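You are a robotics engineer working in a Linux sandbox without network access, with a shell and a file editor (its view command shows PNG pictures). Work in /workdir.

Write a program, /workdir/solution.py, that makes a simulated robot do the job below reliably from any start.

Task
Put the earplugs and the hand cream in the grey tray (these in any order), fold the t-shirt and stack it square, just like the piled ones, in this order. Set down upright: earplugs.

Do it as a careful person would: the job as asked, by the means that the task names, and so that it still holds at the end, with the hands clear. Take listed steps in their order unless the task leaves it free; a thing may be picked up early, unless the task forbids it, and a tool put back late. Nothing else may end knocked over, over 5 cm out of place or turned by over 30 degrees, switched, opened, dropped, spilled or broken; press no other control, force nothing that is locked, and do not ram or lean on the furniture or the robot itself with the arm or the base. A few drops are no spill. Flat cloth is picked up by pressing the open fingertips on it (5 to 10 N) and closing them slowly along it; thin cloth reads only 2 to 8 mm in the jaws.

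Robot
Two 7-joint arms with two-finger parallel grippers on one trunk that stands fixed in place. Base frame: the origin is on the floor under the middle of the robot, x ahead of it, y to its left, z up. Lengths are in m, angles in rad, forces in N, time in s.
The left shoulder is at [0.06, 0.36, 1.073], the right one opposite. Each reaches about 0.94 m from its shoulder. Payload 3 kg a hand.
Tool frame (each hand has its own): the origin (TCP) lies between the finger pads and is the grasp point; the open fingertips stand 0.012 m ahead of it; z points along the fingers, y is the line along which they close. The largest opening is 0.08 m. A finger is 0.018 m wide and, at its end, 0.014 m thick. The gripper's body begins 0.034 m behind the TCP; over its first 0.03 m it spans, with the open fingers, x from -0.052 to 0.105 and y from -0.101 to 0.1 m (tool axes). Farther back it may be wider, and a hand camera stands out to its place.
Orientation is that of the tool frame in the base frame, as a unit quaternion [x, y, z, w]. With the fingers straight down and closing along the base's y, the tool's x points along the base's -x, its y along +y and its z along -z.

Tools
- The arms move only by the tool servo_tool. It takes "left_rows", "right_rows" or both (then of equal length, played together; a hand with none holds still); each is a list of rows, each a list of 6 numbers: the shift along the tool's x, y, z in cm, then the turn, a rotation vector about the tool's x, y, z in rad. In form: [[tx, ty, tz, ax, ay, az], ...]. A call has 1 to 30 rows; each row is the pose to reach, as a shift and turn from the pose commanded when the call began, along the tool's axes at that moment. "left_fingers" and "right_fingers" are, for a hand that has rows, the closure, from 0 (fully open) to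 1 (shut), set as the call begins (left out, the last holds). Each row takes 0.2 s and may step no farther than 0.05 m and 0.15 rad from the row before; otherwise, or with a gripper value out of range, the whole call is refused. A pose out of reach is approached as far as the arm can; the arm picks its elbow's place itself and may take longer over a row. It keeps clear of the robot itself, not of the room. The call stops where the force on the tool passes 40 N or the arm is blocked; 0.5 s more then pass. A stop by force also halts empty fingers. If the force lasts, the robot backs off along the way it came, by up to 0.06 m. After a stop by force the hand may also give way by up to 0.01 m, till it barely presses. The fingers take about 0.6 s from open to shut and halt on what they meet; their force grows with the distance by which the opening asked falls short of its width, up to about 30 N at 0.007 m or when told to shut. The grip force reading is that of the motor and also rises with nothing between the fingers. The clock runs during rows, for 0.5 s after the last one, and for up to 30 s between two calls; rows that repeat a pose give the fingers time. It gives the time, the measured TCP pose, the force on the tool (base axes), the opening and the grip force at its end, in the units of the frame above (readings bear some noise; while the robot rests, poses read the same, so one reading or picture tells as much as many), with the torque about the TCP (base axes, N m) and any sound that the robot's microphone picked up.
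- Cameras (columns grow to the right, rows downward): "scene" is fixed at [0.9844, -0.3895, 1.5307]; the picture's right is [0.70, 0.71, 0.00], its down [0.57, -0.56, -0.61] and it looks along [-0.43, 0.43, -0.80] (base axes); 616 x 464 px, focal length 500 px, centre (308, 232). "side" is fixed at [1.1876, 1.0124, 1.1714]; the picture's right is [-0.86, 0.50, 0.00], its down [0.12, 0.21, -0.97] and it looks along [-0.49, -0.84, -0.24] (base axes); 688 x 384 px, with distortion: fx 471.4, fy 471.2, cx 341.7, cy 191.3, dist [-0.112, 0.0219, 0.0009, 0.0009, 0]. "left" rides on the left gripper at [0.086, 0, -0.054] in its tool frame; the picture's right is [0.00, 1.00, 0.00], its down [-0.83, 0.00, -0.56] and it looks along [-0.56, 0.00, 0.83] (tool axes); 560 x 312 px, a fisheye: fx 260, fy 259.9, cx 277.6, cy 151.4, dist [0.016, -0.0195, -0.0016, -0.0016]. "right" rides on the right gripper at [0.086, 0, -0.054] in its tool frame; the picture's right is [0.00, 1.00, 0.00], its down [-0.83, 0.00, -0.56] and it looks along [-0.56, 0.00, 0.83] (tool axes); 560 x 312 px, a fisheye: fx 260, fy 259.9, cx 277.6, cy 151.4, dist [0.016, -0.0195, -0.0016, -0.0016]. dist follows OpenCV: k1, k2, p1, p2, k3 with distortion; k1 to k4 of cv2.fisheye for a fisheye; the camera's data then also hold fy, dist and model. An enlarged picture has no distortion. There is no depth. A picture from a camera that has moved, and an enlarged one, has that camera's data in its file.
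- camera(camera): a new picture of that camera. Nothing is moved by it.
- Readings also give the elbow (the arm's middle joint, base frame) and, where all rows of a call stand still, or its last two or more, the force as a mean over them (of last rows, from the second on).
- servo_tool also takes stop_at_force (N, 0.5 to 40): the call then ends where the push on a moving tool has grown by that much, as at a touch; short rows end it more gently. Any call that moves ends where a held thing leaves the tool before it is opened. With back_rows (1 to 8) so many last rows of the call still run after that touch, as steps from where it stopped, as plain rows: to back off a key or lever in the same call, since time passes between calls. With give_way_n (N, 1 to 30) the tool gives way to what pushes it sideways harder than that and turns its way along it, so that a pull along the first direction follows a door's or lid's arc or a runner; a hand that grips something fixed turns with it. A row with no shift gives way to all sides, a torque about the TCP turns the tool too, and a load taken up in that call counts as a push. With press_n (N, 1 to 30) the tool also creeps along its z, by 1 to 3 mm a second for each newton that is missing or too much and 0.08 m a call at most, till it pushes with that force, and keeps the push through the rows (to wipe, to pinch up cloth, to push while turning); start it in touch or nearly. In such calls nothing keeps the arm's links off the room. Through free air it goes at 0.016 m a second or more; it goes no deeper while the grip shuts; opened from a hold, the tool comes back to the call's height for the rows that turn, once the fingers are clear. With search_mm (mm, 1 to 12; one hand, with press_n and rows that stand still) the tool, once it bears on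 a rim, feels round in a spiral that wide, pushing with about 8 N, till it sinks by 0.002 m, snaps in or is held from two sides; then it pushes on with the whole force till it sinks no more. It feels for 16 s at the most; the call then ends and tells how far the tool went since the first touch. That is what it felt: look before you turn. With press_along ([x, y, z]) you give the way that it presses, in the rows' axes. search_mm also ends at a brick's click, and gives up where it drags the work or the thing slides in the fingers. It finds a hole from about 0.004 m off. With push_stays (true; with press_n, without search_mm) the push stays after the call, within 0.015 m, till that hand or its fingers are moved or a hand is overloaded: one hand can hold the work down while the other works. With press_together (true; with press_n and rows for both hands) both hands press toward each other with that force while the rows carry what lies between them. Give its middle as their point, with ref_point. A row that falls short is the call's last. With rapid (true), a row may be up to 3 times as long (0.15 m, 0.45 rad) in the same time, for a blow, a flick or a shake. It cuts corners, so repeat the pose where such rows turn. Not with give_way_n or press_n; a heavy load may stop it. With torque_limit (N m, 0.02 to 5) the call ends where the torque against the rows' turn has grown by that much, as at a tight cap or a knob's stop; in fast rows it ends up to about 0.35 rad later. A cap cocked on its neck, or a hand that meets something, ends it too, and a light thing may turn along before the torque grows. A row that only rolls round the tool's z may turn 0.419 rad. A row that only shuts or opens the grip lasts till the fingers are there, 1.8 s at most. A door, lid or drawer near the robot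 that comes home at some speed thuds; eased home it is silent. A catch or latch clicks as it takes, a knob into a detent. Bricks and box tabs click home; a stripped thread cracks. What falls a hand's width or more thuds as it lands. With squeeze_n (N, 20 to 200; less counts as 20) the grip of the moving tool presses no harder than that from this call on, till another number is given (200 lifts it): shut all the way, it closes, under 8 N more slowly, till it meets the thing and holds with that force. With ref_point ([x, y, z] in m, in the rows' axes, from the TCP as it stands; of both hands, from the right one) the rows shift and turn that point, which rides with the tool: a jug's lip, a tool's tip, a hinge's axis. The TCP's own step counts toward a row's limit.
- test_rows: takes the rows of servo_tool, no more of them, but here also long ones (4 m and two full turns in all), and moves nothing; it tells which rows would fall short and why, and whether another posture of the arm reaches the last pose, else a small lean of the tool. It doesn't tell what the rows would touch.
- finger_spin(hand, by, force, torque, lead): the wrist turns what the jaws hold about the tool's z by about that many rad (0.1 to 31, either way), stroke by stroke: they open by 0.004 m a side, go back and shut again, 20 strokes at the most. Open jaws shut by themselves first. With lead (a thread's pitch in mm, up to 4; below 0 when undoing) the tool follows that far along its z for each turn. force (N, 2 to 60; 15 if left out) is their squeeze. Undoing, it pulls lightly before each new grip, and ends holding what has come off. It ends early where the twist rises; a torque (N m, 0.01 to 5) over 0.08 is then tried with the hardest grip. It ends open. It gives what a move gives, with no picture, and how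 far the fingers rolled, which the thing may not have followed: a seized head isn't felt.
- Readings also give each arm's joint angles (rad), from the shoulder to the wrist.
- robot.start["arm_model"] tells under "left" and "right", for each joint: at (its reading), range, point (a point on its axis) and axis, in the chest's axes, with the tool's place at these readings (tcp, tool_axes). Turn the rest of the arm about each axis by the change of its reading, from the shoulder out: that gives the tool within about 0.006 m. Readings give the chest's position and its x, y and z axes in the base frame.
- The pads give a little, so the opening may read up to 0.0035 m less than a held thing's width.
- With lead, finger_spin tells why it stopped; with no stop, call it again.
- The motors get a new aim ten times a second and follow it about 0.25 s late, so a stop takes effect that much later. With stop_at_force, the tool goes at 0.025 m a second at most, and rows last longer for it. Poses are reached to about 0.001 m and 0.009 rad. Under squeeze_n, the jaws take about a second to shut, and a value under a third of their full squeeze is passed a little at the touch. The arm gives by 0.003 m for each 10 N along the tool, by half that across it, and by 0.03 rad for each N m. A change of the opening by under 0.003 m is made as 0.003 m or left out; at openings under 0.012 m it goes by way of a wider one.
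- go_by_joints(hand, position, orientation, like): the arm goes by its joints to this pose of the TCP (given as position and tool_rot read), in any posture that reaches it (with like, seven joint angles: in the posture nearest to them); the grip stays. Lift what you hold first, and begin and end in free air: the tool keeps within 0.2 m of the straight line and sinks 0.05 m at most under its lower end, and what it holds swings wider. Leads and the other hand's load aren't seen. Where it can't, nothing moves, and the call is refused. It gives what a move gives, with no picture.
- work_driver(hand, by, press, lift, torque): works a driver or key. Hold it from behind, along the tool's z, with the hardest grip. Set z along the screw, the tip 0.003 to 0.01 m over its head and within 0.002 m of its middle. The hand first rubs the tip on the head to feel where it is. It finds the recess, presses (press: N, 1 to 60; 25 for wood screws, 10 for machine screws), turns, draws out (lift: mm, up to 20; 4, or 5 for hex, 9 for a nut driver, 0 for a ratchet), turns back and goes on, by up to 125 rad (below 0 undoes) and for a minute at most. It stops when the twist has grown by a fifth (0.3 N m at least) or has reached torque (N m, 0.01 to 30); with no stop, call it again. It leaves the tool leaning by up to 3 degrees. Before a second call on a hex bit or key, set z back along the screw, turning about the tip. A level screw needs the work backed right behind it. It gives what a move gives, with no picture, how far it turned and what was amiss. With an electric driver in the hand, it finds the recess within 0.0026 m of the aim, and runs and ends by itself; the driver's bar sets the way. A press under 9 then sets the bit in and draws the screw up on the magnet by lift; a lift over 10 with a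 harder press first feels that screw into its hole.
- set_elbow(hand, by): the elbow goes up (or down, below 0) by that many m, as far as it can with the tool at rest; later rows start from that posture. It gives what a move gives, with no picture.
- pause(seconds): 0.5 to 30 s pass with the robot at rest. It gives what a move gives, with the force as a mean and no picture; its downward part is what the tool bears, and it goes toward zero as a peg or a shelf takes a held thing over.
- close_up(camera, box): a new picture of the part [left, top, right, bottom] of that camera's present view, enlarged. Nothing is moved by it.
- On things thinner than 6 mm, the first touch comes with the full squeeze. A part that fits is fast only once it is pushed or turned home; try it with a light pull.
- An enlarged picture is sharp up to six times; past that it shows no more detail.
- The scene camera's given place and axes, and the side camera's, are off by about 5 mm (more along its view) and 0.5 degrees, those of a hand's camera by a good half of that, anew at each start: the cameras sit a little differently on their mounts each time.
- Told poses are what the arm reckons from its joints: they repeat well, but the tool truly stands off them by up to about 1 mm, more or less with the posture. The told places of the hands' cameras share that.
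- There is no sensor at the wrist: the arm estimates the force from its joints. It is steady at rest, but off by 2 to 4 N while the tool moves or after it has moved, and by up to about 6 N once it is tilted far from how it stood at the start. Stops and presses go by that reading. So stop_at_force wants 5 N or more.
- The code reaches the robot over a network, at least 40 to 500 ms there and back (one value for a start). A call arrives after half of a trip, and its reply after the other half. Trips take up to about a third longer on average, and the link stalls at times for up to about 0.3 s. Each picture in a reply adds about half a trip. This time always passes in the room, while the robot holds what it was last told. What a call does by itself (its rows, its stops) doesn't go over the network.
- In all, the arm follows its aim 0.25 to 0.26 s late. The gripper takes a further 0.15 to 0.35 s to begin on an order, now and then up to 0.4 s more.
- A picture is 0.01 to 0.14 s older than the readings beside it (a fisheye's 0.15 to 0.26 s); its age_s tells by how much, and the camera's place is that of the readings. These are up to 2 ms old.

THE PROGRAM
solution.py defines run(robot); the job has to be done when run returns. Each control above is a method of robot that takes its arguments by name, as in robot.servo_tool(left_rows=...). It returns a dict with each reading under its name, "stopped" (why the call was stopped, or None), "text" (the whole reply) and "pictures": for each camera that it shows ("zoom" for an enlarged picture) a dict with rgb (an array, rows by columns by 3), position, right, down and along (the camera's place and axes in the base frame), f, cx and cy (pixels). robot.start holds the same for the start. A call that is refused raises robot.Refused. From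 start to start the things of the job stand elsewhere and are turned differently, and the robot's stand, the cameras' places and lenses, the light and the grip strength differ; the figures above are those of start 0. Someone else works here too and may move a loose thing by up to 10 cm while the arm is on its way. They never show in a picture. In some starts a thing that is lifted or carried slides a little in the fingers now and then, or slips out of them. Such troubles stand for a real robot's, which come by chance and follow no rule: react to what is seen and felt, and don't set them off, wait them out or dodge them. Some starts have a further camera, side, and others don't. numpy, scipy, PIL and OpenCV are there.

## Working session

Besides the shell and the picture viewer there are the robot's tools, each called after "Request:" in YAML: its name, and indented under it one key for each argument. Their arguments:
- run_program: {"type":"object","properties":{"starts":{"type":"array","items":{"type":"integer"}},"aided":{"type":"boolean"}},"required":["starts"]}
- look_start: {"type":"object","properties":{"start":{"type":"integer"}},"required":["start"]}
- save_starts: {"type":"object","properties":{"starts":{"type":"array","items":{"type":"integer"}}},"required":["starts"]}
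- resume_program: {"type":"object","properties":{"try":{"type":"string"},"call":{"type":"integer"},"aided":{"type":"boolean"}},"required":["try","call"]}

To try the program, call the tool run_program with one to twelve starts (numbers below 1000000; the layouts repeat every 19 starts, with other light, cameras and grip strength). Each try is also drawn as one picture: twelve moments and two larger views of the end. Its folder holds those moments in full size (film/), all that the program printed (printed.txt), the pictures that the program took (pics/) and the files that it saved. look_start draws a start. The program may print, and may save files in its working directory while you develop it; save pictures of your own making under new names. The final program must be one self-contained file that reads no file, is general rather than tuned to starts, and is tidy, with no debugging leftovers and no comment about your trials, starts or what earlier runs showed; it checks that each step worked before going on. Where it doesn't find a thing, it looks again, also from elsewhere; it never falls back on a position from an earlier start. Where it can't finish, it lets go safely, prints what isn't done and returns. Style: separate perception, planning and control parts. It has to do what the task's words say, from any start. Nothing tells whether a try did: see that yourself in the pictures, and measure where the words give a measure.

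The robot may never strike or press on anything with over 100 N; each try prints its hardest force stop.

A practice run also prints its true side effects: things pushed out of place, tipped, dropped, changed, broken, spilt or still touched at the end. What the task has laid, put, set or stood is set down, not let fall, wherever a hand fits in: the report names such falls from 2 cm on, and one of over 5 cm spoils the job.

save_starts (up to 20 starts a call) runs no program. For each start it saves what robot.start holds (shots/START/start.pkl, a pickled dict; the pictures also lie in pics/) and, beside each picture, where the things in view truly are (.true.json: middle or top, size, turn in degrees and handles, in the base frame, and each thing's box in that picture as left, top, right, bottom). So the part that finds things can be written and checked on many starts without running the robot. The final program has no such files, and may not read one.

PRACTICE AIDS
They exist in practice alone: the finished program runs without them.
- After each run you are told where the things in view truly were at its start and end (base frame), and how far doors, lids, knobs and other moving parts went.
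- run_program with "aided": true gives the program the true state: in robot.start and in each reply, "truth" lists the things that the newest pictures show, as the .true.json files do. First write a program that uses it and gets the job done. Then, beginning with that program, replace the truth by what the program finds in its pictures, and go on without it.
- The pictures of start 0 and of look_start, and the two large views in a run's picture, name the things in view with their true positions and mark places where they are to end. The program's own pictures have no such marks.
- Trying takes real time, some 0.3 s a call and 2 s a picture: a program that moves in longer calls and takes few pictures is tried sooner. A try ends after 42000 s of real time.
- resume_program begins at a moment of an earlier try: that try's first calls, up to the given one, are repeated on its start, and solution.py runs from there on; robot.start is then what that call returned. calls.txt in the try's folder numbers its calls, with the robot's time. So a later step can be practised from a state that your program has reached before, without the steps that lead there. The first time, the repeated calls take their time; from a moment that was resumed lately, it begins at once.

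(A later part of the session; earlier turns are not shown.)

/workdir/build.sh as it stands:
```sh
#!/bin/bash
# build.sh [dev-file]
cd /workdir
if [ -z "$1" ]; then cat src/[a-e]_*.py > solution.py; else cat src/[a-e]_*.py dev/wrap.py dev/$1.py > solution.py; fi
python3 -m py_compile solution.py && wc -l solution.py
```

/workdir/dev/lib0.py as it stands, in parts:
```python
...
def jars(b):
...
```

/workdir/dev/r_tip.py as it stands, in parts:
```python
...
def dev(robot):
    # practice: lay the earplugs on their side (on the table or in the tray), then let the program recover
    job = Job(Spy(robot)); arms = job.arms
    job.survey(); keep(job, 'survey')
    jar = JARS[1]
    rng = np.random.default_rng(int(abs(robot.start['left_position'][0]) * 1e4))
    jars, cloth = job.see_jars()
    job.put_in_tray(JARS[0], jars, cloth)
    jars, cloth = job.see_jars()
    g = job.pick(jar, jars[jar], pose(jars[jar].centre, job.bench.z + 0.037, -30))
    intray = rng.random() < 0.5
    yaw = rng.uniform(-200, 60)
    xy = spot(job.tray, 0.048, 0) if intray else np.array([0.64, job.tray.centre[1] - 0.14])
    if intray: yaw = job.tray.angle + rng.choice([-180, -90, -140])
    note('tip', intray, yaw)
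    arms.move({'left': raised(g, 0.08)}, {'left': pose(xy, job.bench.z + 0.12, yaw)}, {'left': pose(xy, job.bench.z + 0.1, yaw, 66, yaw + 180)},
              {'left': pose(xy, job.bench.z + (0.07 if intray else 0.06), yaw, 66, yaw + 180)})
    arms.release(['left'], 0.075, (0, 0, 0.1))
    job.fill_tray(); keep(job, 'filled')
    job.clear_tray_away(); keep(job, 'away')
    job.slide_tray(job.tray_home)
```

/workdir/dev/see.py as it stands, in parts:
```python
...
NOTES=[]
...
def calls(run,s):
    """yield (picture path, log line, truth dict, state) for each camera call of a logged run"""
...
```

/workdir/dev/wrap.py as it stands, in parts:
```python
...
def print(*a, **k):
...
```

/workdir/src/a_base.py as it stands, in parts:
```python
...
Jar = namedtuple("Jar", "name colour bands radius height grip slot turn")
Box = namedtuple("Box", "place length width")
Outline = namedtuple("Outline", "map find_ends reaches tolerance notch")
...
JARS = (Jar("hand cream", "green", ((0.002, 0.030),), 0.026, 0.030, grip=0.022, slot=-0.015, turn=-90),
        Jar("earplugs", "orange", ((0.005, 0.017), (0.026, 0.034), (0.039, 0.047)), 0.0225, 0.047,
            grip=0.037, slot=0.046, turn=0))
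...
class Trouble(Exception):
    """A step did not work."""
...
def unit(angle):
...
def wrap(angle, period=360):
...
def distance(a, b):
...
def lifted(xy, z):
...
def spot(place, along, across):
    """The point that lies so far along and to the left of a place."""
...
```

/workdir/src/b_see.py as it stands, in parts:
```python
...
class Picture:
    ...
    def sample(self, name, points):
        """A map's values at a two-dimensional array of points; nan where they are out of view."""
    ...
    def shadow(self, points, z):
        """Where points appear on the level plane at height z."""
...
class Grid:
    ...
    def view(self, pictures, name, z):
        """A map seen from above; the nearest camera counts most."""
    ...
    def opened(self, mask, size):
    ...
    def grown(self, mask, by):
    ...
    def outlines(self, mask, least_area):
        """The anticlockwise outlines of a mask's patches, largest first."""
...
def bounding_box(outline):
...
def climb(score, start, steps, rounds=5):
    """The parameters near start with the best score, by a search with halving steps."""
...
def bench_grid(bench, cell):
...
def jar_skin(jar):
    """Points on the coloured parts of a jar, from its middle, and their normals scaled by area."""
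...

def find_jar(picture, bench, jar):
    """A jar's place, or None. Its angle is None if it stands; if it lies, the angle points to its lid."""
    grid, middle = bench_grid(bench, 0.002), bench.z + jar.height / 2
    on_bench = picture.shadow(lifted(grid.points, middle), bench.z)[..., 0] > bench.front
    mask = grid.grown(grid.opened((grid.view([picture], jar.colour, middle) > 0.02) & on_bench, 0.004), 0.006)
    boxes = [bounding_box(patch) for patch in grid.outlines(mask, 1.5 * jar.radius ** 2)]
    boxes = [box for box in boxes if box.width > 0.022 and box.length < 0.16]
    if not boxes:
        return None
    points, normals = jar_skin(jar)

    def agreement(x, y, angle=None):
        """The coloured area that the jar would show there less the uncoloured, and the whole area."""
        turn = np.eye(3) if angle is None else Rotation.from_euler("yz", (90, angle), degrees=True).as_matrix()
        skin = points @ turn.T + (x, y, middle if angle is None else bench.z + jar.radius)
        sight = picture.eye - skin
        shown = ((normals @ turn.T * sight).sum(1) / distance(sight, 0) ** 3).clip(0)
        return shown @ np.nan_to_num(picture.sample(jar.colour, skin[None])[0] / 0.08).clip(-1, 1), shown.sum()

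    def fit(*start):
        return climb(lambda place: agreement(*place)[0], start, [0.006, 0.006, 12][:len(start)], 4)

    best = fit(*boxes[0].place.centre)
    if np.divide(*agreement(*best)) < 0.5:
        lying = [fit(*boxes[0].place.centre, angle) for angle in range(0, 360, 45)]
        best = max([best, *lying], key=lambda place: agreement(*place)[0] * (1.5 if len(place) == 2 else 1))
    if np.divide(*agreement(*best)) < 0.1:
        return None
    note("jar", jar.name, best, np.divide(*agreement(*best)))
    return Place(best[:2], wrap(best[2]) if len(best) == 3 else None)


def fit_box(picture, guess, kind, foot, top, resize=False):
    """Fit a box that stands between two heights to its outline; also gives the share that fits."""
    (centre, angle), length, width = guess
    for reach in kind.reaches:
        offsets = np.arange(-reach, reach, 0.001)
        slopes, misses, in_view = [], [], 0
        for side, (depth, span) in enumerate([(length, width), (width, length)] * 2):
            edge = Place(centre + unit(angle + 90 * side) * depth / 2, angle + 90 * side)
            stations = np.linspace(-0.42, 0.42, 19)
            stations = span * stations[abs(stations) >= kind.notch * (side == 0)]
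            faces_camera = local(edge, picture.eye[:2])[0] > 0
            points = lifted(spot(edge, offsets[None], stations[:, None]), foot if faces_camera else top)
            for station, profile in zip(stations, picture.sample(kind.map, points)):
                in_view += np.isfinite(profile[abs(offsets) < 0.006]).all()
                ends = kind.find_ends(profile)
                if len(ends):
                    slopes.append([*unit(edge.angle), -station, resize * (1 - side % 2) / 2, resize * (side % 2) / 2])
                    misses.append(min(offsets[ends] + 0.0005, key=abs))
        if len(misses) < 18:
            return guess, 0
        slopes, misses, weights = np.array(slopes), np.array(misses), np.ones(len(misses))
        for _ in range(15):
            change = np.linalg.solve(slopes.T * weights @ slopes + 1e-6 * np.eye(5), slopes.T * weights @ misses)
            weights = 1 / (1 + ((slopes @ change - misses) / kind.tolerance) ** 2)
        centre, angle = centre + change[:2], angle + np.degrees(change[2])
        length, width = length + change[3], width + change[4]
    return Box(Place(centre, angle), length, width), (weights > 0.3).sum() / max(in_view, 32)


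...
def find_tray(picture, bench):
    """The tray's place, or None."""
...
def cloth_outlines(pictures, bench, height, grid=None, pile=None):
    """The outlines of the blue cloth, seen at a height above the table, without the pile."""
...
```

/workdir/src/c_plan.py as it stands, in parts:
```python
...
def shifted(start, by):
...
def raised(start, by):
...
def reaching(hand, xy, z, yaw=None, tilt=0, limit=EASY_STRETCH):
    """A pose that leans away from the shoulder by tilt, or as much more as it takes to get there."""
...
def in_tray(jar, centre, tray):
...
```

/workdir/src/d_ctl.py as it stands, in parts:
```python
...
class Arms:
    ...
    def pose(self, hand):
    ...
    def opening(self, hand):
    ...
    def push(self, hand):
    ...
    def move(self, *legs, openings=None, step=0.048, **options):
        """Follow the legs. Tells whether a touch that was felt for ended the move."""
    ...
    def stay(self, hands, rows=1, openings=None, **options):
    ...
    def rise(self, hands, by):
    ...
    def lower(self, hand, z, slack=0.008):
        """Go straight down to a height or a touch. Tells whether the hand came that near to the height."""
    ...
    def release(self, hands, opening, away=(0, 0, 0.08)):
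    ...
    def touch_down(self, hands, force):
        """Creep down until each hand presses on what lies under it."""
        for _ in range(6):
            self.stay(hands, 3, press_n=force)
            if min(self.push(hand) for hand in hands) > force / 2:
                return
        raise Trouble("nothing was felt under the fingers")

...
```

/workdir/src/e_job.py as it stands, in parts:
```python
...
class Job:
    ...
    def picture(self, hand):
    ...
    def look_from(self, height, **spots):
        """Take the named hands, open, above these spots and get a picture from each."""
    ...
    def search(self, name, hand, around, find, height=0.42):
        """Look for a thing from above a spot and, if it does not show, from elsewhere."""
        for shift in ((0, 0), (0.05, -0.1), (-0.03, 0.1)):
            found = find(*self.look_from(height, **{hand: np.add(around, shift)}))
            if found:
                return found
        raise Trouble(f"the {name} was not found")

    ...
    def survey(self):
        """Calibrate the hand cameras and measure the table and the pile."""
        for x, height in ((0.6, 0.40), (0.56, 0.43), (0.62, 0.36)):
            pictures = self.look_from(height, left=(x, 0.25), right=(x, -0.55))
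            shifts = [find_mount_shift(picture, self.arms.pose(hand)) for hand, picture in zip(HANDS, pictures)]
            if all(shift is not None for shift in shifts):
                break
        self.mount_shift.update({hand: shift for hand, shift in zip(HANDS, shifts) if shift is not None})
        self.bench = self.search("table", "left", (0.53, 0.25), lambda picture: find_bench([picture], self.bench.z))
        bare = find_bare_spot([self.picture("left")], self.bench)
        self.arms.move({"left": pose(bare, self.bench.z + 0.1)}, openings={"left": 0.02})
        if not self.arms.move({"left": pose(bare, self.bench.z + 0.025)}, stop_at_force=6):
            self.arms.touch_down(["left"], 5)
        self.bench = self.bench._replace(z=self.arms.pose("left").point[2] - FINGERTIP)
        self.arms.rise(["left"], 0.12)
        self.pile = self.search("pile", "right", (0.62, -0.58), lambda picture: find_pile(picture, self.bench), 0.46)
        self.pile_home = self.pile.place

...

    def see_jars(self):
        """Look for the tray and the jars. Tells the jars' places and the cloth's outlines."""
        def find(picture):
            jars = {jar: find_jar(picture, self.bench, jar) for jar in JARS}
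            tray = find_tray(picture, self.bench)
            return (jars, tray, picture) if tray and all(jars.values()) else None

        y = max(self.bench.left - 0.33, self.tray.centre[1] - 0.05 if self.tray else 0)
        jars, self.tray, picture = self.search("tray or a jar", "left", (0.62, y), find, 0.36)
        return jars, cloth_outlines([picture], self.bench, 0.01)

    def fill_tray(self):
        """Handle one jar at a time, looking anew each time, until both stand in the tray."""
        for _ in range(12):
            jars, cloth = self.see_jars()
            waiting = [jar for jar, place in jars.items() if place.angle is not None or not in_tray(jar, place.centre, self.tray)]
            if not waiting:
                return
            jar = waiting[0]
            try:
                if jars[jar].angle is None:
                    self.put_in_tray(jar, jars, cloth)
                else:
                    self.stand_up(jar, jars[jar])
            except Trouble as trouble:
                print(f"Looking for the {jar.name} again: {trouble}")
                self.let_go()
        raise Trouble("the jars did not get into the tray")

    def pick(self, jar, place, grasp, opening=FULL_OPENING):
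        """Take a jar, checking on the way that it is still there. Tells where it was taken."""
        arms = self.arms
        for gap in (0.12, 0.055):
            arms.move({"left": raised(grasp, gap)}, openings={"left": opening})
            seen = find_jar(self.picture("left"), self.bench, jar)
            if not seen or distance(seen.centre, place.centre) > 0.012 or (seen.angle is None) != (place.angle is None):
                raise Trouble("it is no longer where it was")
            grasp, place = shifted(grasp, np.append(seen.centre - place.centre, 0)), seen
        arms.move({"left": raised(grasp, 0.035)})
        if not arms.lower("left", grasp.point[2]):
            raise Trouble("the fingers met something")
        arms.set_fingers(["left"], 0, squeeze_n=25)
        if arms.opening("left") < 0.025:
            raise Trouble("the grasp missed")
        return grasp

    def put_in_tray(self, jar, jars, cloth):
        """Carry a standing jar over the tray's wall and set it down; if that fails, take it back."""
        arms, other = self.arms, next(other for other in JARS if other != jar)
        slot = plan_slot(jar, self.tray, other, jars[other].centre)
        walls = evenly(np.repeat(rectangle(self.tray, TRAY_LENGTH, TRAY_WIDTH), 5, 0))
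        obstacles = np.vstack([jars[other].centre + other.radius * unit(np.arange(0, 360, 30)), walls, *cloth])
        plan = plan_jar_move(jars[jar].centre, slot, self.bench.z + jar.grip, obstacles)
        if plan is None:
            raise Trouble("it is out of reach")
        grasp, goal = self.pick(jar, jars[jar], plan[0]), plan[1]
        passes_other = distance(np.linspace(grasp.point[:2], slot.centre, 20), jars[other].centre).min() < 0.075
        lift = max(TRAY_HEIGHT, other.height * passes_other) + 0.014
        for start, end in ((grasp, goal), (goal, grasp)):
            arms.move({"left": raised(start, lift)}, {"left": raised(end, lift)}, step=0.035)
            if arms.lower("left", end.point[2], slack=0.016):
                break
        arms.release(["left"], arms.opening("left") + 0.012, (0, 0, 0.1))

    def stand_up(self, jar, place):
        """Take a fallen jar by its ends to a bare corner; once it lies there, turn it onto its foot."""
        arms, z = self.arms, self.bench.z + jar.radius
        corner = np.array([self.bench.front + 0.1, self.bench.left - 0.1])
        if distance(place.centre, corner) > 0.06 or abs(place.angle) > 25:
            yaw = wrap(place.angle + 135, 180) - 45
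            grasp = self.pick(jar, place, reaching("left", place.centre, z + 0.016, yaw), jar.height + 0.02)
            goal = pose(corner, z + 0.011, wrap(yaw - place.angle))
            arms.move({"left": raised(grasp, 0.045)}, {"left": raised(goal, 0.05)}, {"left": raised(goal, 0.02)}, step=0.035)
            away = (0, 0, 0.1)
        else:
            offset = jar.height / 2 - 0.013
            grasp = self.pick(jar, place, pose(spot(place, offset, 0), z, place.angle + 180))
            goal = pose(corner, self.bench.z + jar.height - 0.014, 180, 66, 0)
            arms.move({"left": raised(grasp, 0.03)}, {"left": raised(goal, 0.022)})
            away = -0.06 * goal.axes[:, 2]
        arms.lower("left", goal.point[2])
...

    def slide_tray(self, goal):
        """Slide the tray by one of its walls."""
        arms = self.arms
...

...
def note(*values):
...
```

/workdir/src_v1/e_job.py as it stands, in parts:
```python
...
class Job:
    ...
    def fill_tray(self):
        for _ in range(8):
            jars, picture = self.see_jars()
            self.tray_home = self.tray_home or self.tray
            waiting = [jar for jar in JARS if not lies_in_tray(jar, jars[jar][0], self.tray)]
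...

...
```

View /workdir/v/m.png

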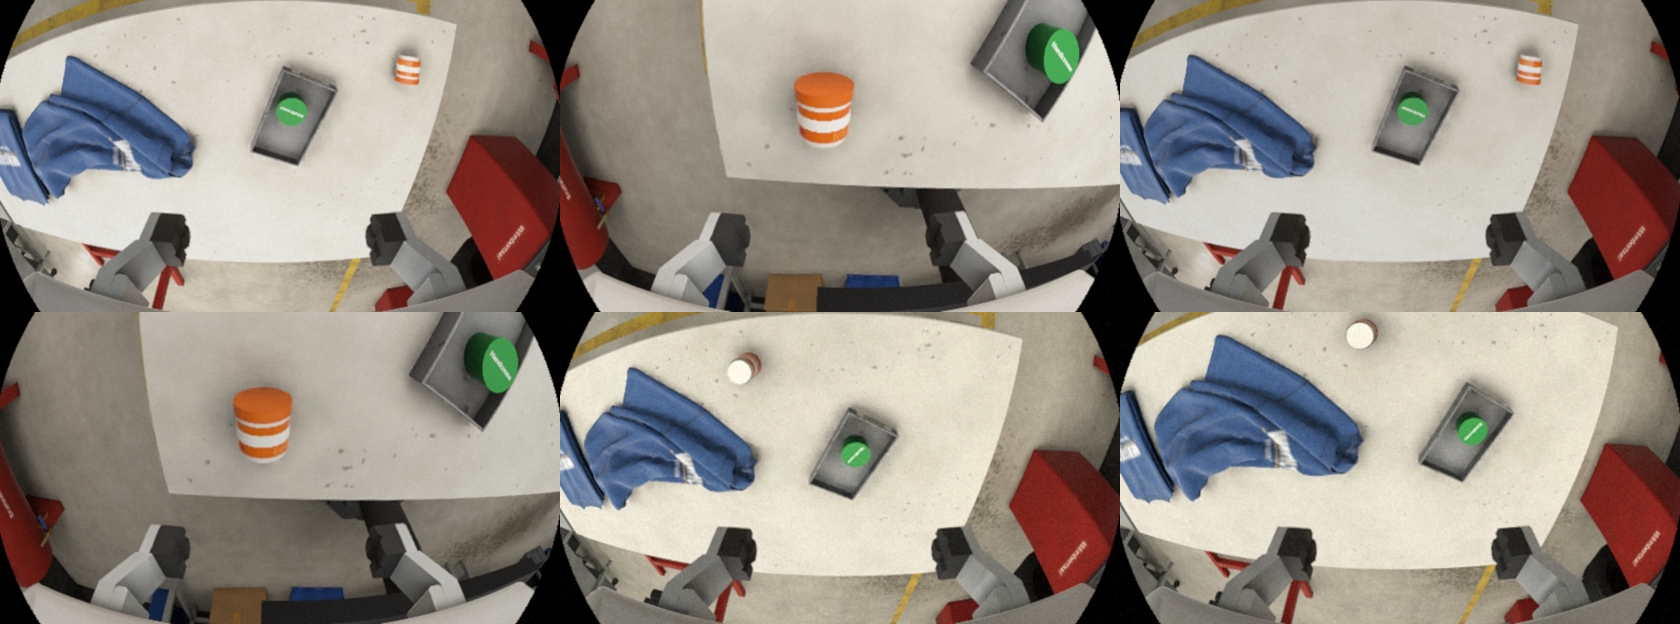

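```bash
cd /workdir && grep -h "^STATE survey" runs/03[01]_*/log.txt | cut -c1-110; sed -n '/^\[7\]/,/^\[14\]/p' runs/031_start20/log.txt | grep -v "  T " | cut -c1-150; grep -v "T hem\|T grey\|T hand\|jar hand" runs/031_start28/log.txt | sed -n '/# tip/,$p' | grep "earplugs\|STOP\|stand_up<fill" | cut -c1-140 | head -44
```

```text
STATE survey 13 {'bench': Bench(z=(0.7402), front=(0.5380000000000001), left=(0.5460000000000007)), 'mount_shi
STATE survey 16 {'bench': Bench(z=(0.7401), front=(0.5400000000000001), left=(0.5440000000000007)), 'mount_shi
STATE survey 15 {'bench': Bench(z=(0.7404), front=(0.5380000000000001), left=(0.4960000000000007)), 'mount_shi
STATE survey 13 {'bench': Bench(z=(0.7404), front=(0.5400000000000001), left=(0.6460000000000008)), 'mount_shi
STATE survey 16 {'bench': Bench(z=(0.7403), front=(0.5360000000000001), left=(0.5480000000000007)), 'mount_shi
STATE survey 14 {'bench': Bench(z=(0.7401), front=(0.5380000000000001), left=(0.4920000000000007)), 'mount_shi
STATE survey 13 {'bench': Bench(z=(0.7486), front=(0.5380000000000001), left=(0.5920000000000007)), 'mount_shi
STATE survey 14 {'bench': Bench(z=(0.74), front=(0.5360000000000001), left=(0.4960000000000007)), 'mount_shift
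STATE survey 16 {'bench': Bench(z=(0.7402), front=(0.5380000000000001), left=(0.6440000000000008)), 'mount_shi
STATE survey 14 {'bench': Bench(z=(0.7402), front=(0.5400000000000001), left=(0.5480000000000007)), 'mount_shi
STATE survey 15 {'bench': Bench(z=(0.7406), front=(0.5400000000000001), left=(0.4940000000000007)), 'mount_shi
STATE survey 15 {'bench': Bench(z=(0.7403), front=(0.5360000000000001), left=(0.5420000000000007)), 'mount_shi
[7] survey<dev<<module> 10 t=7.2 w=68502 | l 0.570,0.561,0.840 F-1,-2,1 o20.1 g0
[8] survey<dev<<module> 2 t=10.7 w=68504 | l 0.572,0.560,0.765 F-0,-1,2 o20.1 g0
[9] touch_down<survey<dev 3 t=11.9 w=68505 | l 0.572,0.560,0.763 F0,-1,2 o20.1 g0
[10] touch_down<survey<dev 3 t=13.1 w=68505 | l 0.572,0.560,0.761 F2,-2,3 o20.1 g0
[11] rise<survey<dev 3 t=15.0 w=68506 | l 0.572,0.559,0.880 F0,-1,0 o20.1 g0
[12] search<survey<dev 2 t=16.7 w=68507 | r 0.620,-0.581,1.209 F0,-1,2 o80.0 g0
[13] search<survey<dev right t=None w=68508
STATE survey 13 {'bench': Bench(z=(0.7486), front=(0.5380000000000001), left=(0.5920000000000007)), 'mount_shift': {'left': np.array([-0.00082775,  0.
[14] search<see_jars<dev 8 t=19.0 w=68509 | l 0.619,0.260,1.107 F2,1,-1 o80.0 g0
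      T earplugs 0.860,0.193,0.765 None
   # jar earplugs [  0.859   0.193 154.5  ] 0.5621
[44] pick<stand_up<fill_tray 15 t=81.1 w=68551 | l 0.859,0.192,0.898 F-1,0,0 o66.9 g0
[45] pick<stand_up<fill_tray left t=None w=68551
      T earplugs 0.860,0.193,0.765 None
   # jar earplugs [  0.859   0.191 150.   ] 0.6634
[46] pick<stand_up<fill_tray 2 t=82.9 w=68552 | l 0.860,0.190,0.835 F-0,1,2 o66.9 g0
[47] pick<stand_up<fill_tray left t=None w=68553
      T earplugs 0.860,0.193,0.765 None
   # jar earplugs [  0.86    0.188 153.   ] 0.7181
[48] pick<stand_up<fill_tray 1 t=84.6 w=68554 | l 0.859,0.189,0.813 F-1,-0,2 o66.9 g0
[51] stand_up<fill_tray<dev 29 t=95.8 w=68563 | l 0.641,0.396,0.793 F-0,-2,-0 o50.7 g21
[52] lower<stand_up<fill_tray 4 t=97.6 w=68565 | l 0.642,0.395,0.780 F-1,1,1 o50.5 g21 STOP stopped in row 4 (left hand): the force on the t
[54] release<stand_up<fill_tray 3 t=100.5 w=68567 | l 0.640,0.395,0.879 F1,-0,-1 o70.6 g0
[55] rise<stand_up<fill_tray 3 t=101.9 w=68568 | l 0.640,0.395,0.980 F-0,-0,1 o70.6 g0
      T earplugs 0.643,0.389,0.761 None
   # jar earplugs [0.636 0.385 3.   ] 0.6069
[58] pick<stand_up<fill_tray 23 t=111.4 w=68574 | l 0.646,0.386,0.882 F-1,-1,-0 o79.7 g0
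[59] pick<stand_up<fill_tray left t=None w=68574
      T earplugs 0.643,0.389,0.761 None
   # jar earplugs [0.644 0.388 0.   ] 0.7076
[60] pick<stand_up<fill_tray 2 t=113.2 w=68576 | l 0.654,0.388,0.818 F1,0,1 o79.7 g0
[61] pick<stand_up<fill_tray left t=None w=68576
      T earplugs 0.643,0.389,0.761 None
   # jar earplugs [0.645 0.387 3.   ] 0.7039
[62] pick<stand_up<fill_tray 1 t=114.8 w=68577 | l 0.656,0.388,0.799 F-1,-0,1 o79.7 g0
[65] stand_up<fill_tray<dev 10 t=123.5 w=68583 | l 0.651,0.390,0.795 F0,-1,2 o24.1 g1 STOP stopped in row 4 (left hand): the held thing left
   PRINT Looking for the earplugs again: a move was stopped: stopped in row 4 (left hand): the held thing left the tool; the commanded pose 
      T earplugs 0.642,0.374,0.761 None
   # jar earplugs [ 0.636  0.37  22.5  ] 0.6036
[70] pick<stand_up<fill_tray 20 t=137.7 w=68591 | l 0.646,0.373,0.883 F0,-0,0 o79.8 g0
[71] pick<stand_up<fill_tray left t=None w=68592
      T earplugs 0.642,0.374,0.761 None
   # jar earplugs [ 0.644  0.372 22.5  ] 0.6836
[72] pick<stand_up<fill_tray 2 t=139.5 w=68593 | l 0.654,0.377,0.818 F-1,-1,1 o79.8 g0
[73] pick<stand_up<fill_tray left t=None w=68593
      T earplugs 0.642,0.374,0.761 None
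   # jar earplugs [ 0.645  0.374 19.5  ] 0.6958
[74] pick<stand_up<fill_tray 1 t=141.1 w=68594 | l 0.655,0.378,0.798 F-2,-1,0 o79.8 g0
[77] stand_up<fill_tray<dev 10 t=150.1 w=68601 | l 0.644,0.392,0.796 F0,-0,0 o43.5 g21
[78] lower<stand_up<fill_tray 5 t=152.4 w=68603 | l 0.644,0.393,0.784 F-2,-1,-1 o43.5 g22
[79] lower<stand_up<fill_tray 3 t=153.8 w=68604 | l 0.644,0.393,0.783 F-1,-1,-0 o43.5 g21 STOP stopped in row 3 (left hand): the force on th
[81] release<stand_up<fill_tray 2 t=157.0 w=68606 | l 0.589,0.393,0.807 F-1,-1,1 o63.6 g0
[82] rise<stand_up<fill_tray 3 t=159.2 w=68607 | l 0.588,0.394,0.907 F-1,-1,-0 o63.6 g0
```

```bash
cd /workdir && python3 - <<'EOF'
a=open('src/a_base.py').read()
a=a.replace('''Box = namedtuple''','''Lie = namedtuple("Lie", "centre angle tip")
Box = namedtuple''')
open('src/a_base.py','w').write(a)
b=open('src/b_see.py').read()
i=b.index('def find_jar('); j=b.index('def fit_box(')
b=b[:i]+'''def find_jar(picture, bench, jar):
    """How a jar lies, or None: it is tipped by 0, 90 or 180 degrees, its lid toward the angle."""
    grid, middle = bench_grid(bench, 0.002), bench.z + jar.height / 2
    on_bench = picture.shadow(lifted(grid.points, middle), bench.z)[..., 0] > bench.front
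    mask = grid.grown(grid.opened((grid.view([picture], jar.colour, middle) > 0.01) & on_bench, 0.004), 0.006)
    boxes = [bounding_box(patch) for patch in grid.outlines(mask, jar.radius ** 2)]
    boxes = [box for box in boxes if box.width > 0.018 and box.length < 0.16]
    points, normals = jar_skin(jar)

    def agreement(tip, x, y, angle=0):
        """How much of the jar's colour would show where it is seen, and how much in all."""
        turn = Rotation.from_euler("yz", (tip, angle), degrees=True).as_matrix()
        skin = points @ turn.T + (x, y, bench.z + jar.radius if tip == 90 else middle)
        sight = picture.eye - skin
        shown = ((normals @ turn.T * sight).sum(1) / distance(sight, 0) ** 3).clip(0)
        return shown @ np.nan_to_num(picture.sample(jar.colour, skin[None])[0] / 0.08).clip(-1, 1), shown.sum()

    def fit(tip, *start):
        return tip, *climb(lambda place: agreement(tip, *place)[0], start, [0.006, 0.006, 12][:len(start)], 4)

    for centre in (box.place.centre for box in boxes[:2]):
        best = fit(0, *centre)
        if np.divide(*agreement(*best)) < 0.5:
            fits = [best, *(fit(90, *centre, angle) for angle in range(0, 360, 45)),
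                    *(fit(180, *centre + 0.01 * unit(angle)) for angle in range(0, 360, 90))]
            best = max(fits, key=lambda lie: agreement(*lie)[0] * (1 if lie[0] == 90 else 1.5))
        note("jar", jar.name, np.array(best), np.divide(*agreement(*best)))
        if np.divide(*agreement(*best)) > 0.05:
            return Lie(np.array(best[1:3]), wrap(best[3]) if best[0] == 90 else 0, best[0])
    return None


'''+b[j:]
open('src/b_see.py','w').write(b)
e=open('src/e_job.py').read()
e=e.replace("for jar, place in jars.items() if place.angle is not None or not in_tray(jar, place.centre, self.tray)]","for jar, lie in jars.items() if lie.tip or not in_tray(jar, lie.centre, self.tray)]")
e=e.replace('''                if jars[jar].angle is None:
                    self.put_in_tray(jar, jars, cloth)
                else:
                    self.stand_up(jar, jars[jar])''','''                if jars[jar].tip:
                    self.stand_up(jar, jars[jar])
                else:
                    self.put_in_tray(jar, jars, cloth)''')
e=e.replace('''    def pick(self, jar, place, grasp,''','''    def pick(self, jar, lie, grasp,''')
e=e.replace('''        for gap in (0.12, 0.055):
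            arms.move({"left": raised(grasp, gap)}, openings={"left": opening})
            seen = find_jar(self.picture("left"), self.bench, jar)
            if not seen or distance(seen.centre, place.centre) > 0.012 or (seen.angle is None) != (place.angle is None):
                raise Trouble("it is no longer where it was")
            grasp, place = shifted(grasp, np.append(seen.centre - place.centre, 0)), seen''','''        for gap, leeway in ((0.12, 0.025), (0.055, 0.012)):
            arms.move({"left": raised(grasp, gap)}, openings={"left": opening})
            seen = find_jar(self.picture("left"), self.bench, jar)
            if not seen or distance(seen.centre, lie.centre) > leeway or seen.tip == 90 != lie.tip:
                raise Trouble("it is no longer where it was")
            grasp, lie = shifted(grasp, np.append(seen.centre - lie.centre, 0)), seen''')
i=e.index('    def stand_up('); j=e.index('    def slide_tray(')
e=e[:i]+'''    def stand_up(self, jar, lie):
        """Take a fallen jar one step toward standing: to a bare corner, or through a quarter turn there."""
        arms, z = self.arms, self.bench.z + jar.radius
        corner = np.array([self.bench.front + 0.1, self.bench.left - 0.1])
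        if lie.tip == 180:
            grasp = self.pick(jar, lie, reaching("left", lie.centre, self.bench.z + jar.grip, -90))
            goal = pose(corner, z + 0.014, 180, 60, 0)
        elif distance(lie.centre, corner) > 0.06 or abs(lie.angle) > 25:
            yaw = wrap(lie.angle + 135, 180) - 45
            grasp = self.pick(jar, lie, reaching("left", lie.centre, z + 0.016, yaw), jar.height + 0.02)
            goal = pose(corner, z + 0.012, yaw - lie.angle)
        else:
            grasp = self.pick(jar, lie, pose(spot(lie, jar.height / 2 - 0.013, 0), z, lie.angle + 180))
            goal = pose(corner, self.bench.z + jar.height - 0.012, 180, 66, 0)
        lift = 0.042 if distance(lie.centre, corner) > 0.06 else 0.025
        arms.move({"left": raised(grasp, lift)}, {"left": raised(goal, lift)}, step=0.03)
        arms.lower("left", goal.point[2])
        arms.release(["left"], arms.opening("left") + 0.02, -0.06 * goal.axes[:, 2])
        arms.rise(["left"], 0.1)

'''+e[j:]
e=e.replace('''{"left": raised(end, lift)}, step=0.035)''','''{"left": raised(end, lift)}, step=0.025)''')
e=e.replace('''        if not self.arms.move({"left": pose(bare, self.bench.z + 0.025)}, stop_at_force=6):
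            self.arms.touch_down(["left"], 5)
''','''        self.arms.move({"left": pose(bare, self.bench.z + 0.025)}, stop_at_force=8)
        self.arms.touch_down(["left"], 9)
''')
open('src/e_job.py','w').write(e)
d=open('src/d_ctl.py').read()
d=d.replace("for _ in range(6):\n            self.stay(hands, 3, press_n=force)\n            if min(self.push(hand) for hand in hands) > force / 2:","for _ in range(8):\n            self.stay(hands, 3, press_n=force)\n            if min(self.push(hand) for hand in hands) > force - 2.5:")
open('src/d_ctl.py','w').write(d)
EOF
cat > /tmp/t.py <<'EOF'
exec(open('/workdir/dev/see.py').read())
for run,s in (('031',22),('031',28),('031',23),('030',3),('030',9),('030',13)):
    o=[]
    for p,f,l,T,st in calls(run,s):
        if 'set_in' in l or 'right' in f or 'survey' in l: continue
        for j in JARS:
            if j.name in T:
                if 'pick' in l and distance(T[j.name][:2],p.eye[:2])>0.12: continue
                t=time.time(); NOTES.clear(); r=find_jar(p,st['bench'],j)
                if r is not None and not r.tip and distance(r.centre,T[j.name][:2])<0.007: o.append('.'); continue
                o.append(f"{f[:3]}{j.name[0]}:"+(f'None{NOTES}' if r is None else f"{(r.centre-T[j.name][:2])[0]*1000:.0f},{(r.centre-T[j.name][:2])[1]*1000:.0f}/{NOTES[-1][-1]:.2f} TIP{r.tip}@{r.angle:.0f}")+(f'({time.time()-t:.1f}s)' if time.time()-t>1 else ''))
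    print(s,' '.join(o[:46]))
EOF
python3 /tmp/t.py
```

```text
22 . . . . . . . . . 050e:None[] . 052e:None[] . 054e:None[('jar', 'earplugs', array([180.   ,   0.611,   0.031]), np.float64(-0.47991875542290524))]
28 . . . . . . . . . 055e:-1,-1/0.57 TIP90@153 . 057e:-1,-2/0.66 TIP90@150 . 060e:-1,-4/0.72 TIP90@152 . 073e:-7,-4/0.61 TIP90@3 076e:1,-1/0.71 TIP90@0 078e:2,-2/0.70 TIP90@3 . 088e:-6,-4/0.60 TIP90@22 091e:2,-2/0.68 TIP90@22 093e:3,0/0.69 TIP90@18 . . . . . . . . . . . . . .
23 . . . . . . . . . 054e:-1,-1/0.67 TIP90@-172 056e:2,-0/0.60 TIP90@-165 059e:2,-1/0.57 TIP90@-166 . 072e:-6,-3/0.40 TIP90@6 075e:0,1/0.69 TIP90@2 077e:1,2/0.69 TIP90@0 . . . . . . . . . . . . . .
3 . . . . . . . . . 053e:-4,3/0.32 TIP90@66 056e:1,-3/0.42 TIP90@63 058e:-3,-1/0.39 TIP90@63 . 074e:1,-4/0.09 TIP90@66
9 . . . . . . . . . . . . . . . . . . . . . . . . .
13 . . . . . . . . . . . . . . . . . .
```

```bash
cd /workdir && python3 - <<'EOF'
e=open('src/e_job.py').read()
e=e.replace('''        for shift in ((0, 0), (0.05, -0.1), (-0.03, 0.1)):
            found = find(*self.look_from(height, **{hand: np.add(around, shift)}))''','''        for *shift, scale in ((0, 0, 1), (0.05, -0.1, 1), (-0.03, 0.1, 1), (-0.04, 0, 0.6), (-0.04, -0.15, 0.6), (0.06, 0, 0.6)):
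            found = find(*self.look_from(max(0.2, height * scale), **{hand: np.add(around, shift)}))''')
i=e.index('    def see_jars('); j=e.index('    def fill_tray(')
e=e[:i]+'''    def see_jars(self):
        """Look for the tray and the jars. Tells how the jars lie and where there is cloth."""
        jars, trays, cloth = dict.fromkeys(JARS), [], []

        def find(picture):
            jars.update({jar: find_jar(picture, self.bench, jar) for jar in JARS if not jars[jar]})
            trays.extend(filter(None, [find_tray(picture, self.bench)]))
            cloth.extend(cloth_outlines([picture], self.bench, 0.01))
            return trays and all(jars.values())

        y = max(self.bench.left - 0.33, self.tray.centre[1] - 0.05 if self.tray else 0)
        self.search("tray or a jar", "left", (0.62, y), find, 0.36)
        self.tray = trays[0]
        return jars, cloth

'''+e[j:]
open('src/e_job.py','w').write(e)
r=open('dev/r_tip.py').read()
r=r.replace("yaw = rng.uniform(-200, 60)","yaw = rng.uniform(-200, -100)")
open('dev/r_tip.py','w').write(r)
EOF
./build.sh r_tip
```

```text
1247 solution.py
```

Request:
run_program:
  starts: [20,22,27,32,35,37]
  aided: true

```text
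start 20: the program ran to its end; ended at 171 s after 112 calls; force stops 0; side effects: none; picture: runs/032_start20/film.png
truly, at the start (base frame, m): earplugs middle [0.695, 0.133, 0.763], turned 73.0 degrees; grey tray top [0.749, 0.291, 0.744], turned -111.0 degrees; hand cream middle [0.826, 0.143, 0.755], turned -92.0 degrees; work t-shirt middle [0.79, -0.191, 0.757], its own corners (two of the hem, then the upper outer ends) [[0.758, -0.338, 0.742], [0.78, -0.332, 0.741], [0.596, -0.131, 0.741], [0.687, -0.224, 0.746]], the middle of its top edge [0.854, 0.062, 0.746], 32% lying open; grey tray middle [0.749, 0.291, 0.752], turned -111.0 degrees
truly, at the end (base frame, m): earplugs middle [0.791, 0.261, 0.767], turned 83.0 degrees; grey tray top [0.749, 0.271, 0.744], turned -103.0 degrees; hand cream middle [0.729, 0.278, 0.759], turned -121.0 degrees; work t-shirt middle [0.79, -0.191, 0.757], its own corners (two of the hem, then the upper outer ends) [[0.758, -0.338, 0.742], [0.78, -0.332, 0.741], [0.596, -0.131, 0.741], [0.687, -0.224, 0.746]], the middle of its top edge [0.854, 0.062, 0.746], 32% lying open; grey tray middle [0.749, 0.271, 0.752], turned -103.0 degrees
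Looking for the earplugs again: it is no longer where it was

start 22: the program ran to its end; ended at 70 s after 50 calls; force stops 0; side effects: none; picture: runs/032_start22/film.png
truly, at the start (base frame, m): earplugs middle [0.603, -0.047, 0.763], turned -114.0 degrees; grey tray top [0.799, 0.187, 0.744], turned -117.0 degrees; hand cream middle [0.71, 0.01, 0.755], turned 18.0 degrees; work t-shirt middle [0.79, -0.291, 0.757], its own corners (two of the hem, then the upper outer ends) [[0.758, -0.438, 0.742], [0.78, -0.432, 0.741], [0.596, -0.231, 0.741], [0.687, -0.324, 0.746]], the middle of its top edge [0.854, -0.038, 0.746], 32% lying open; grey tray middle [0.799, 0.187, 0.752], turned -117.0 degrees
truly, at the end (base frame, m): earplugs middle [0.605, 0.041, 0.763], turned 93.0 degrees; grey tray top [0.799, 0.187, 0.744], turned -117.0 degrees; hand cream middle [0.78, 0.191, 0.759], turned -38.0 degrees; work t-shirt middle [0.79, -0.291, 0.757], its own corners (two of the hem, then the upper outer ends) [[0.758, -0.438, 0.742], [0.78, -0.432, 0.741], [0.596, -0.231, 0.741], [0.687, -0.324, 0.746]], the middle of its top edge [0.854, -0.038, 0.746], 32% lying open; grey tray middle [0.799, 0.187, 0.752], turned -117.0 degrees
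<run_path>.Trouble: the tray or a jar was not found

start 27: the program ran to its end; ended at 38 s after 23 calls; force stops 0; side effects: none; picture: runs/032_start27/film.png
truly, at the start (base frame, m): earplugs middle [0.728, 0.065, 0.763], turned 14.0 degrees; grey tray top [0.764, 0.245, 0.744], turned -97.0 degrees; hand cream middle [0.634, 0.041, 0.755], turned 178.0 degrees; work t-shirt middle [0.79, -0.241, 0.757], its own corners (two of the hem, then the upper outer ends) [[0.758, -0.388, 0.742], [0.78, -0.382, 0.741], [0.596, -0.181, 0.741], [0.687, -0.274, 0.746]], the middle of its top edge [0.854, 0.012, 0.746], 32% lying open; grey tray middle [0.764, 0.245, 0.752], turned -97.0 degrees
truly, at the end (base frame, m): earplugs middle [0.728, 0.065, 0.763], turned 14.0 degrees; grey tray top [0.763, 0.247, 0.744], turned -97.0 degrees; hand cream middle [0.731, 0.247, 0.759], turned -178.0 degrees; work t-shirt middle [0.79, -0.241, 0.757], its own corners (two of the hem, then the upper outer ends) [[0.758, -0.388, 0.742], [0.78, -0.382, 0.741], [0.596, -0.181, 0.741], [0.687, -0.274, 0.746]], the middle of its top edge [0.854, 0.012, 0.746], 32% lying open; grey tray middle [0.763, 0.247, 0.752], turned -97.0 degrees
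<run_path>.Trouble: a move was stopped: stopped in row 13 (left hand): the held thing left the tool; the commanded pose is now the measured one

start 32: the program ran to its end; ended at 63 s after 50 calls; force stops 0; side effects: none; picture: runs/032_start32/film.png
truly, at the start (base frame, m): earplugs middle [0.586, 0.101, 0.763], turned -82.0 degrees; grey tray top [0.814, 0.237, 0.744], turned -72.0 degrees; hand cream middle [0.797, 0.098, 0.755], turned 12.0 degrees; work t-shirt middle [0.79, -0.241, 0.757], its own corners (two of the hem, then the upper outer ends) [[0.758, -0.388, 0.742], [0.78, -0.382, 0.741], [0.596, -0.181, 0.741], [0.687, -0.274, 0.746]], the middle of its top edge [0.854, 0.012, 0.746], 32% lying open
truly, at the end (base frame, m): earplugs middle [0.622, 0.064, 0.763], turned 115.0 degrees; grey tray top [0.814, 0.237, 0.744], turned -72.0 degrees; hand cream middle [0.792, 0.229, 0.759], turned 15.0 degrees; work t-shirt middle [0.79, -0.241, 0.757], its own corners (two of the hem, then the upper outer ends) [[0.758, -0.388, 0.742], [0.78, -0.382, 0.741], [0.596, -0.181, 0.741], [0.687, -0.274, 0.746]], the middle of its top edge [0.854, 0.012, 0.746], 32% lying open; grey tray middle [0.814, 0.237, 0.752], turned -72.0 degrees
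<run_path>.Trouble: the tray or a jar was not found

start 35: the program ran to its end; ended at 144 s after 92 calls; force stops 0; side effects: none; picture: runs/032_start35/film.png
truly, at the start (base frame, m): earplugs middle [0.603, 0.159, 0.763], turned -19.0 degrees; grey tray top [0.76, 0.27, 0.744], turned -86.0 degrees; hand cream middle [0.683, 0.085, 0.755], turned 10.0 degrees; work t-shirt middle [0.79, -0.241, 0.757], its own corners (two of the hem, then the upper outer ends) [[0.758, -0.388, 0.742], [0.78, -0.382, 0.741], [0.596, -0.181, 0.741], [0.687, -0.274, 0.746]], the middle of its top edge [0.854, 0.012, 0.746], 32% lying open; grey tray middle [0.76, 0.27, 0.752], turned -86.0 degrees
truly, at the end (base frame, m): earplugs middle [0.807, 0.262, 0.767], turned -24.0 degrees; grey tray top [0.761, 0.269, 0.744], turned -85.0 degrees; hand cream middle [0.721, 0.273, 0.759], turned 14.0 degrees; work t-shirt middle [0.79, -0.241, 0.757], its own corners (two of the hem, then the upper outer ends) [[0.758, -0.388, 0.742], [0.78, -0.382, 0.741], [0.596, -0.181, 0.741], [0.687, -0.274, 0.746]], the middle of its top edge [0.854, 0.012, 0.746], 32% lying open; grey tray middle [0.761, 0.269, 0.752], turned -85.0 degrees
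Looking for the earplugs again: a move was stopped: stopped in row 13 (left hand): the held thing left the tool; the commanded pose is now the measured one

start 37: the program ran to its end; ended at 83 s after 50 calls; force stops 0; side effects: earplugs was let fall 3 cm into its place; picture: runs/032_start37/film.png
truly, at the start (base frame, m): earplugs middle [0.61, 0.075, 0.763], turned -83.0 degrees; grey tray top [0.771, 0.18, 0.744], turned -99.0 degrees; hand cream middle [0.618, -0.027, 0.755], turned 0.0 degrees; work t-shirt middle [0.79, -0.291, 0.757], its own corners (two of the hem, then the upper outer ends) [[0.758, -0.438, 0.742], [0.78, -0.432, 0.741], [0.596, -0.231, 0.741], [0.687, -0.324, 0.746]], the middle of its top edge [0.854, -0.038, 0.746], 32% lying open; grey tray middle [0.771, 0.18, 0.752], turned -99.0 degrees
truly, at the end (base frame, m): earplugs middle [0.605, 0.026, 0.763], turned 76.0 degrees; grey tray top [0.771, 0.18, 0.744], turned -99.0 degrees; hand cream middle [0.747, 0.181, 0.759], turned 7.0 degrees; work t-shirt middle [0.79, -0.291, 0.757], its own corners (two of the hem, then the upper outer ends) [[0.758, -0.438, 0.742], [0.78, -0.432, 0.741], [0.596, -0.231, 0.741], [0.687, -0.324, 0.746]], the middle of its top edge [0.854, -0.038, 0.746], 32% lying open; grey tray middle [0.771, 0.18, 0.752], turned -99.0 degrees
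<run_path>.Trouble: the tray or a jar was not found
```

```bash
cd /workdir && grep -v "T hem\|T grey\|T hand\|jar hand" runs/032_start35/log.txt | grep -B3 -A8 "held thing" | cut -c1-150 | head -24; python3 - <<'EOF'
import glob,cv2,numpy as np
fs=sum([[sorted(glob.glob(f'/workdir/runs/032_start{s}/pics/*left.png'))[k] for k in (-6,-3,-2)] for s in (22,32,37)],[])
I=[cv2.imread(f) for f in fs]; cv2.imwrite('/workdir/v/m.png',np.vstack([np.hstack(I[k:k+3]) for k in (0,3,6)]))
EOF
```

```text
[45] pick<stand_up<fill_tray 1 t=67.0 w=68820 | l 0.798,0.287,0.813 F-1,-0,-1 o67.1 g0
[46] lower<pick<stand_up 7 t=69.3 w=68821 | l 0.798,0.287,0.786 F-1,-0,-1 o67.1 g0 STOP stopped in row 7 (left hand): the force on the tool changed by
[47] set_fingers<pick<stand_up 1 t=70.9 w=68823 | l 0.798,0.287,0.786 F-1,-1,-2 o46.8 g22
[48] stand_up<fill_tray<dev 22 t=74.0 w=68826 | l 0.718,0.372,0.819 F-1,-0,-1 o40.0 g0 STOP stopped in row 13 (left hand): the held thing left the too
   PRINT Looking for the earplugs again: a move was stopped: stopped in row 13 (left hand): the held thing left the tool; the commanded pose is now th
[49] set_fingers<let_go<fill_tray 1 t=75.5 w=68826 | l 0.717,0.372,0.819 F-1,-1,-1 o79.9 g0 | r 0.620,-0.580,1.200 F1,-0,-0 o79.9 g0
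[50] rise<let_go<fill_tray 3 t=76.7 w=68827 | l 0.717,0.372,0.919 F-1,0,-1 o79.9 g0
[51] search<see_jars<fill_tray 6 t=78.6 w=68828 | l 0.621,0.223,1.100 F1,-0,-1 o79.9 g0
[52] search<see_jars<fill_tray left t=None w=68829
      T earplugs 0.733,0.411,0.763 None
   # jar earplugs [0.    0.733 0.412] 0.6673
[53] pick<put_in_tray<fill_tray 7 t=81.9 w=68831 | l 0.732,0.410,0.896 F-0,0,-1 o79.9 g0
[54] pick<put_in_tray<fill_tray left t=None w=68831
```

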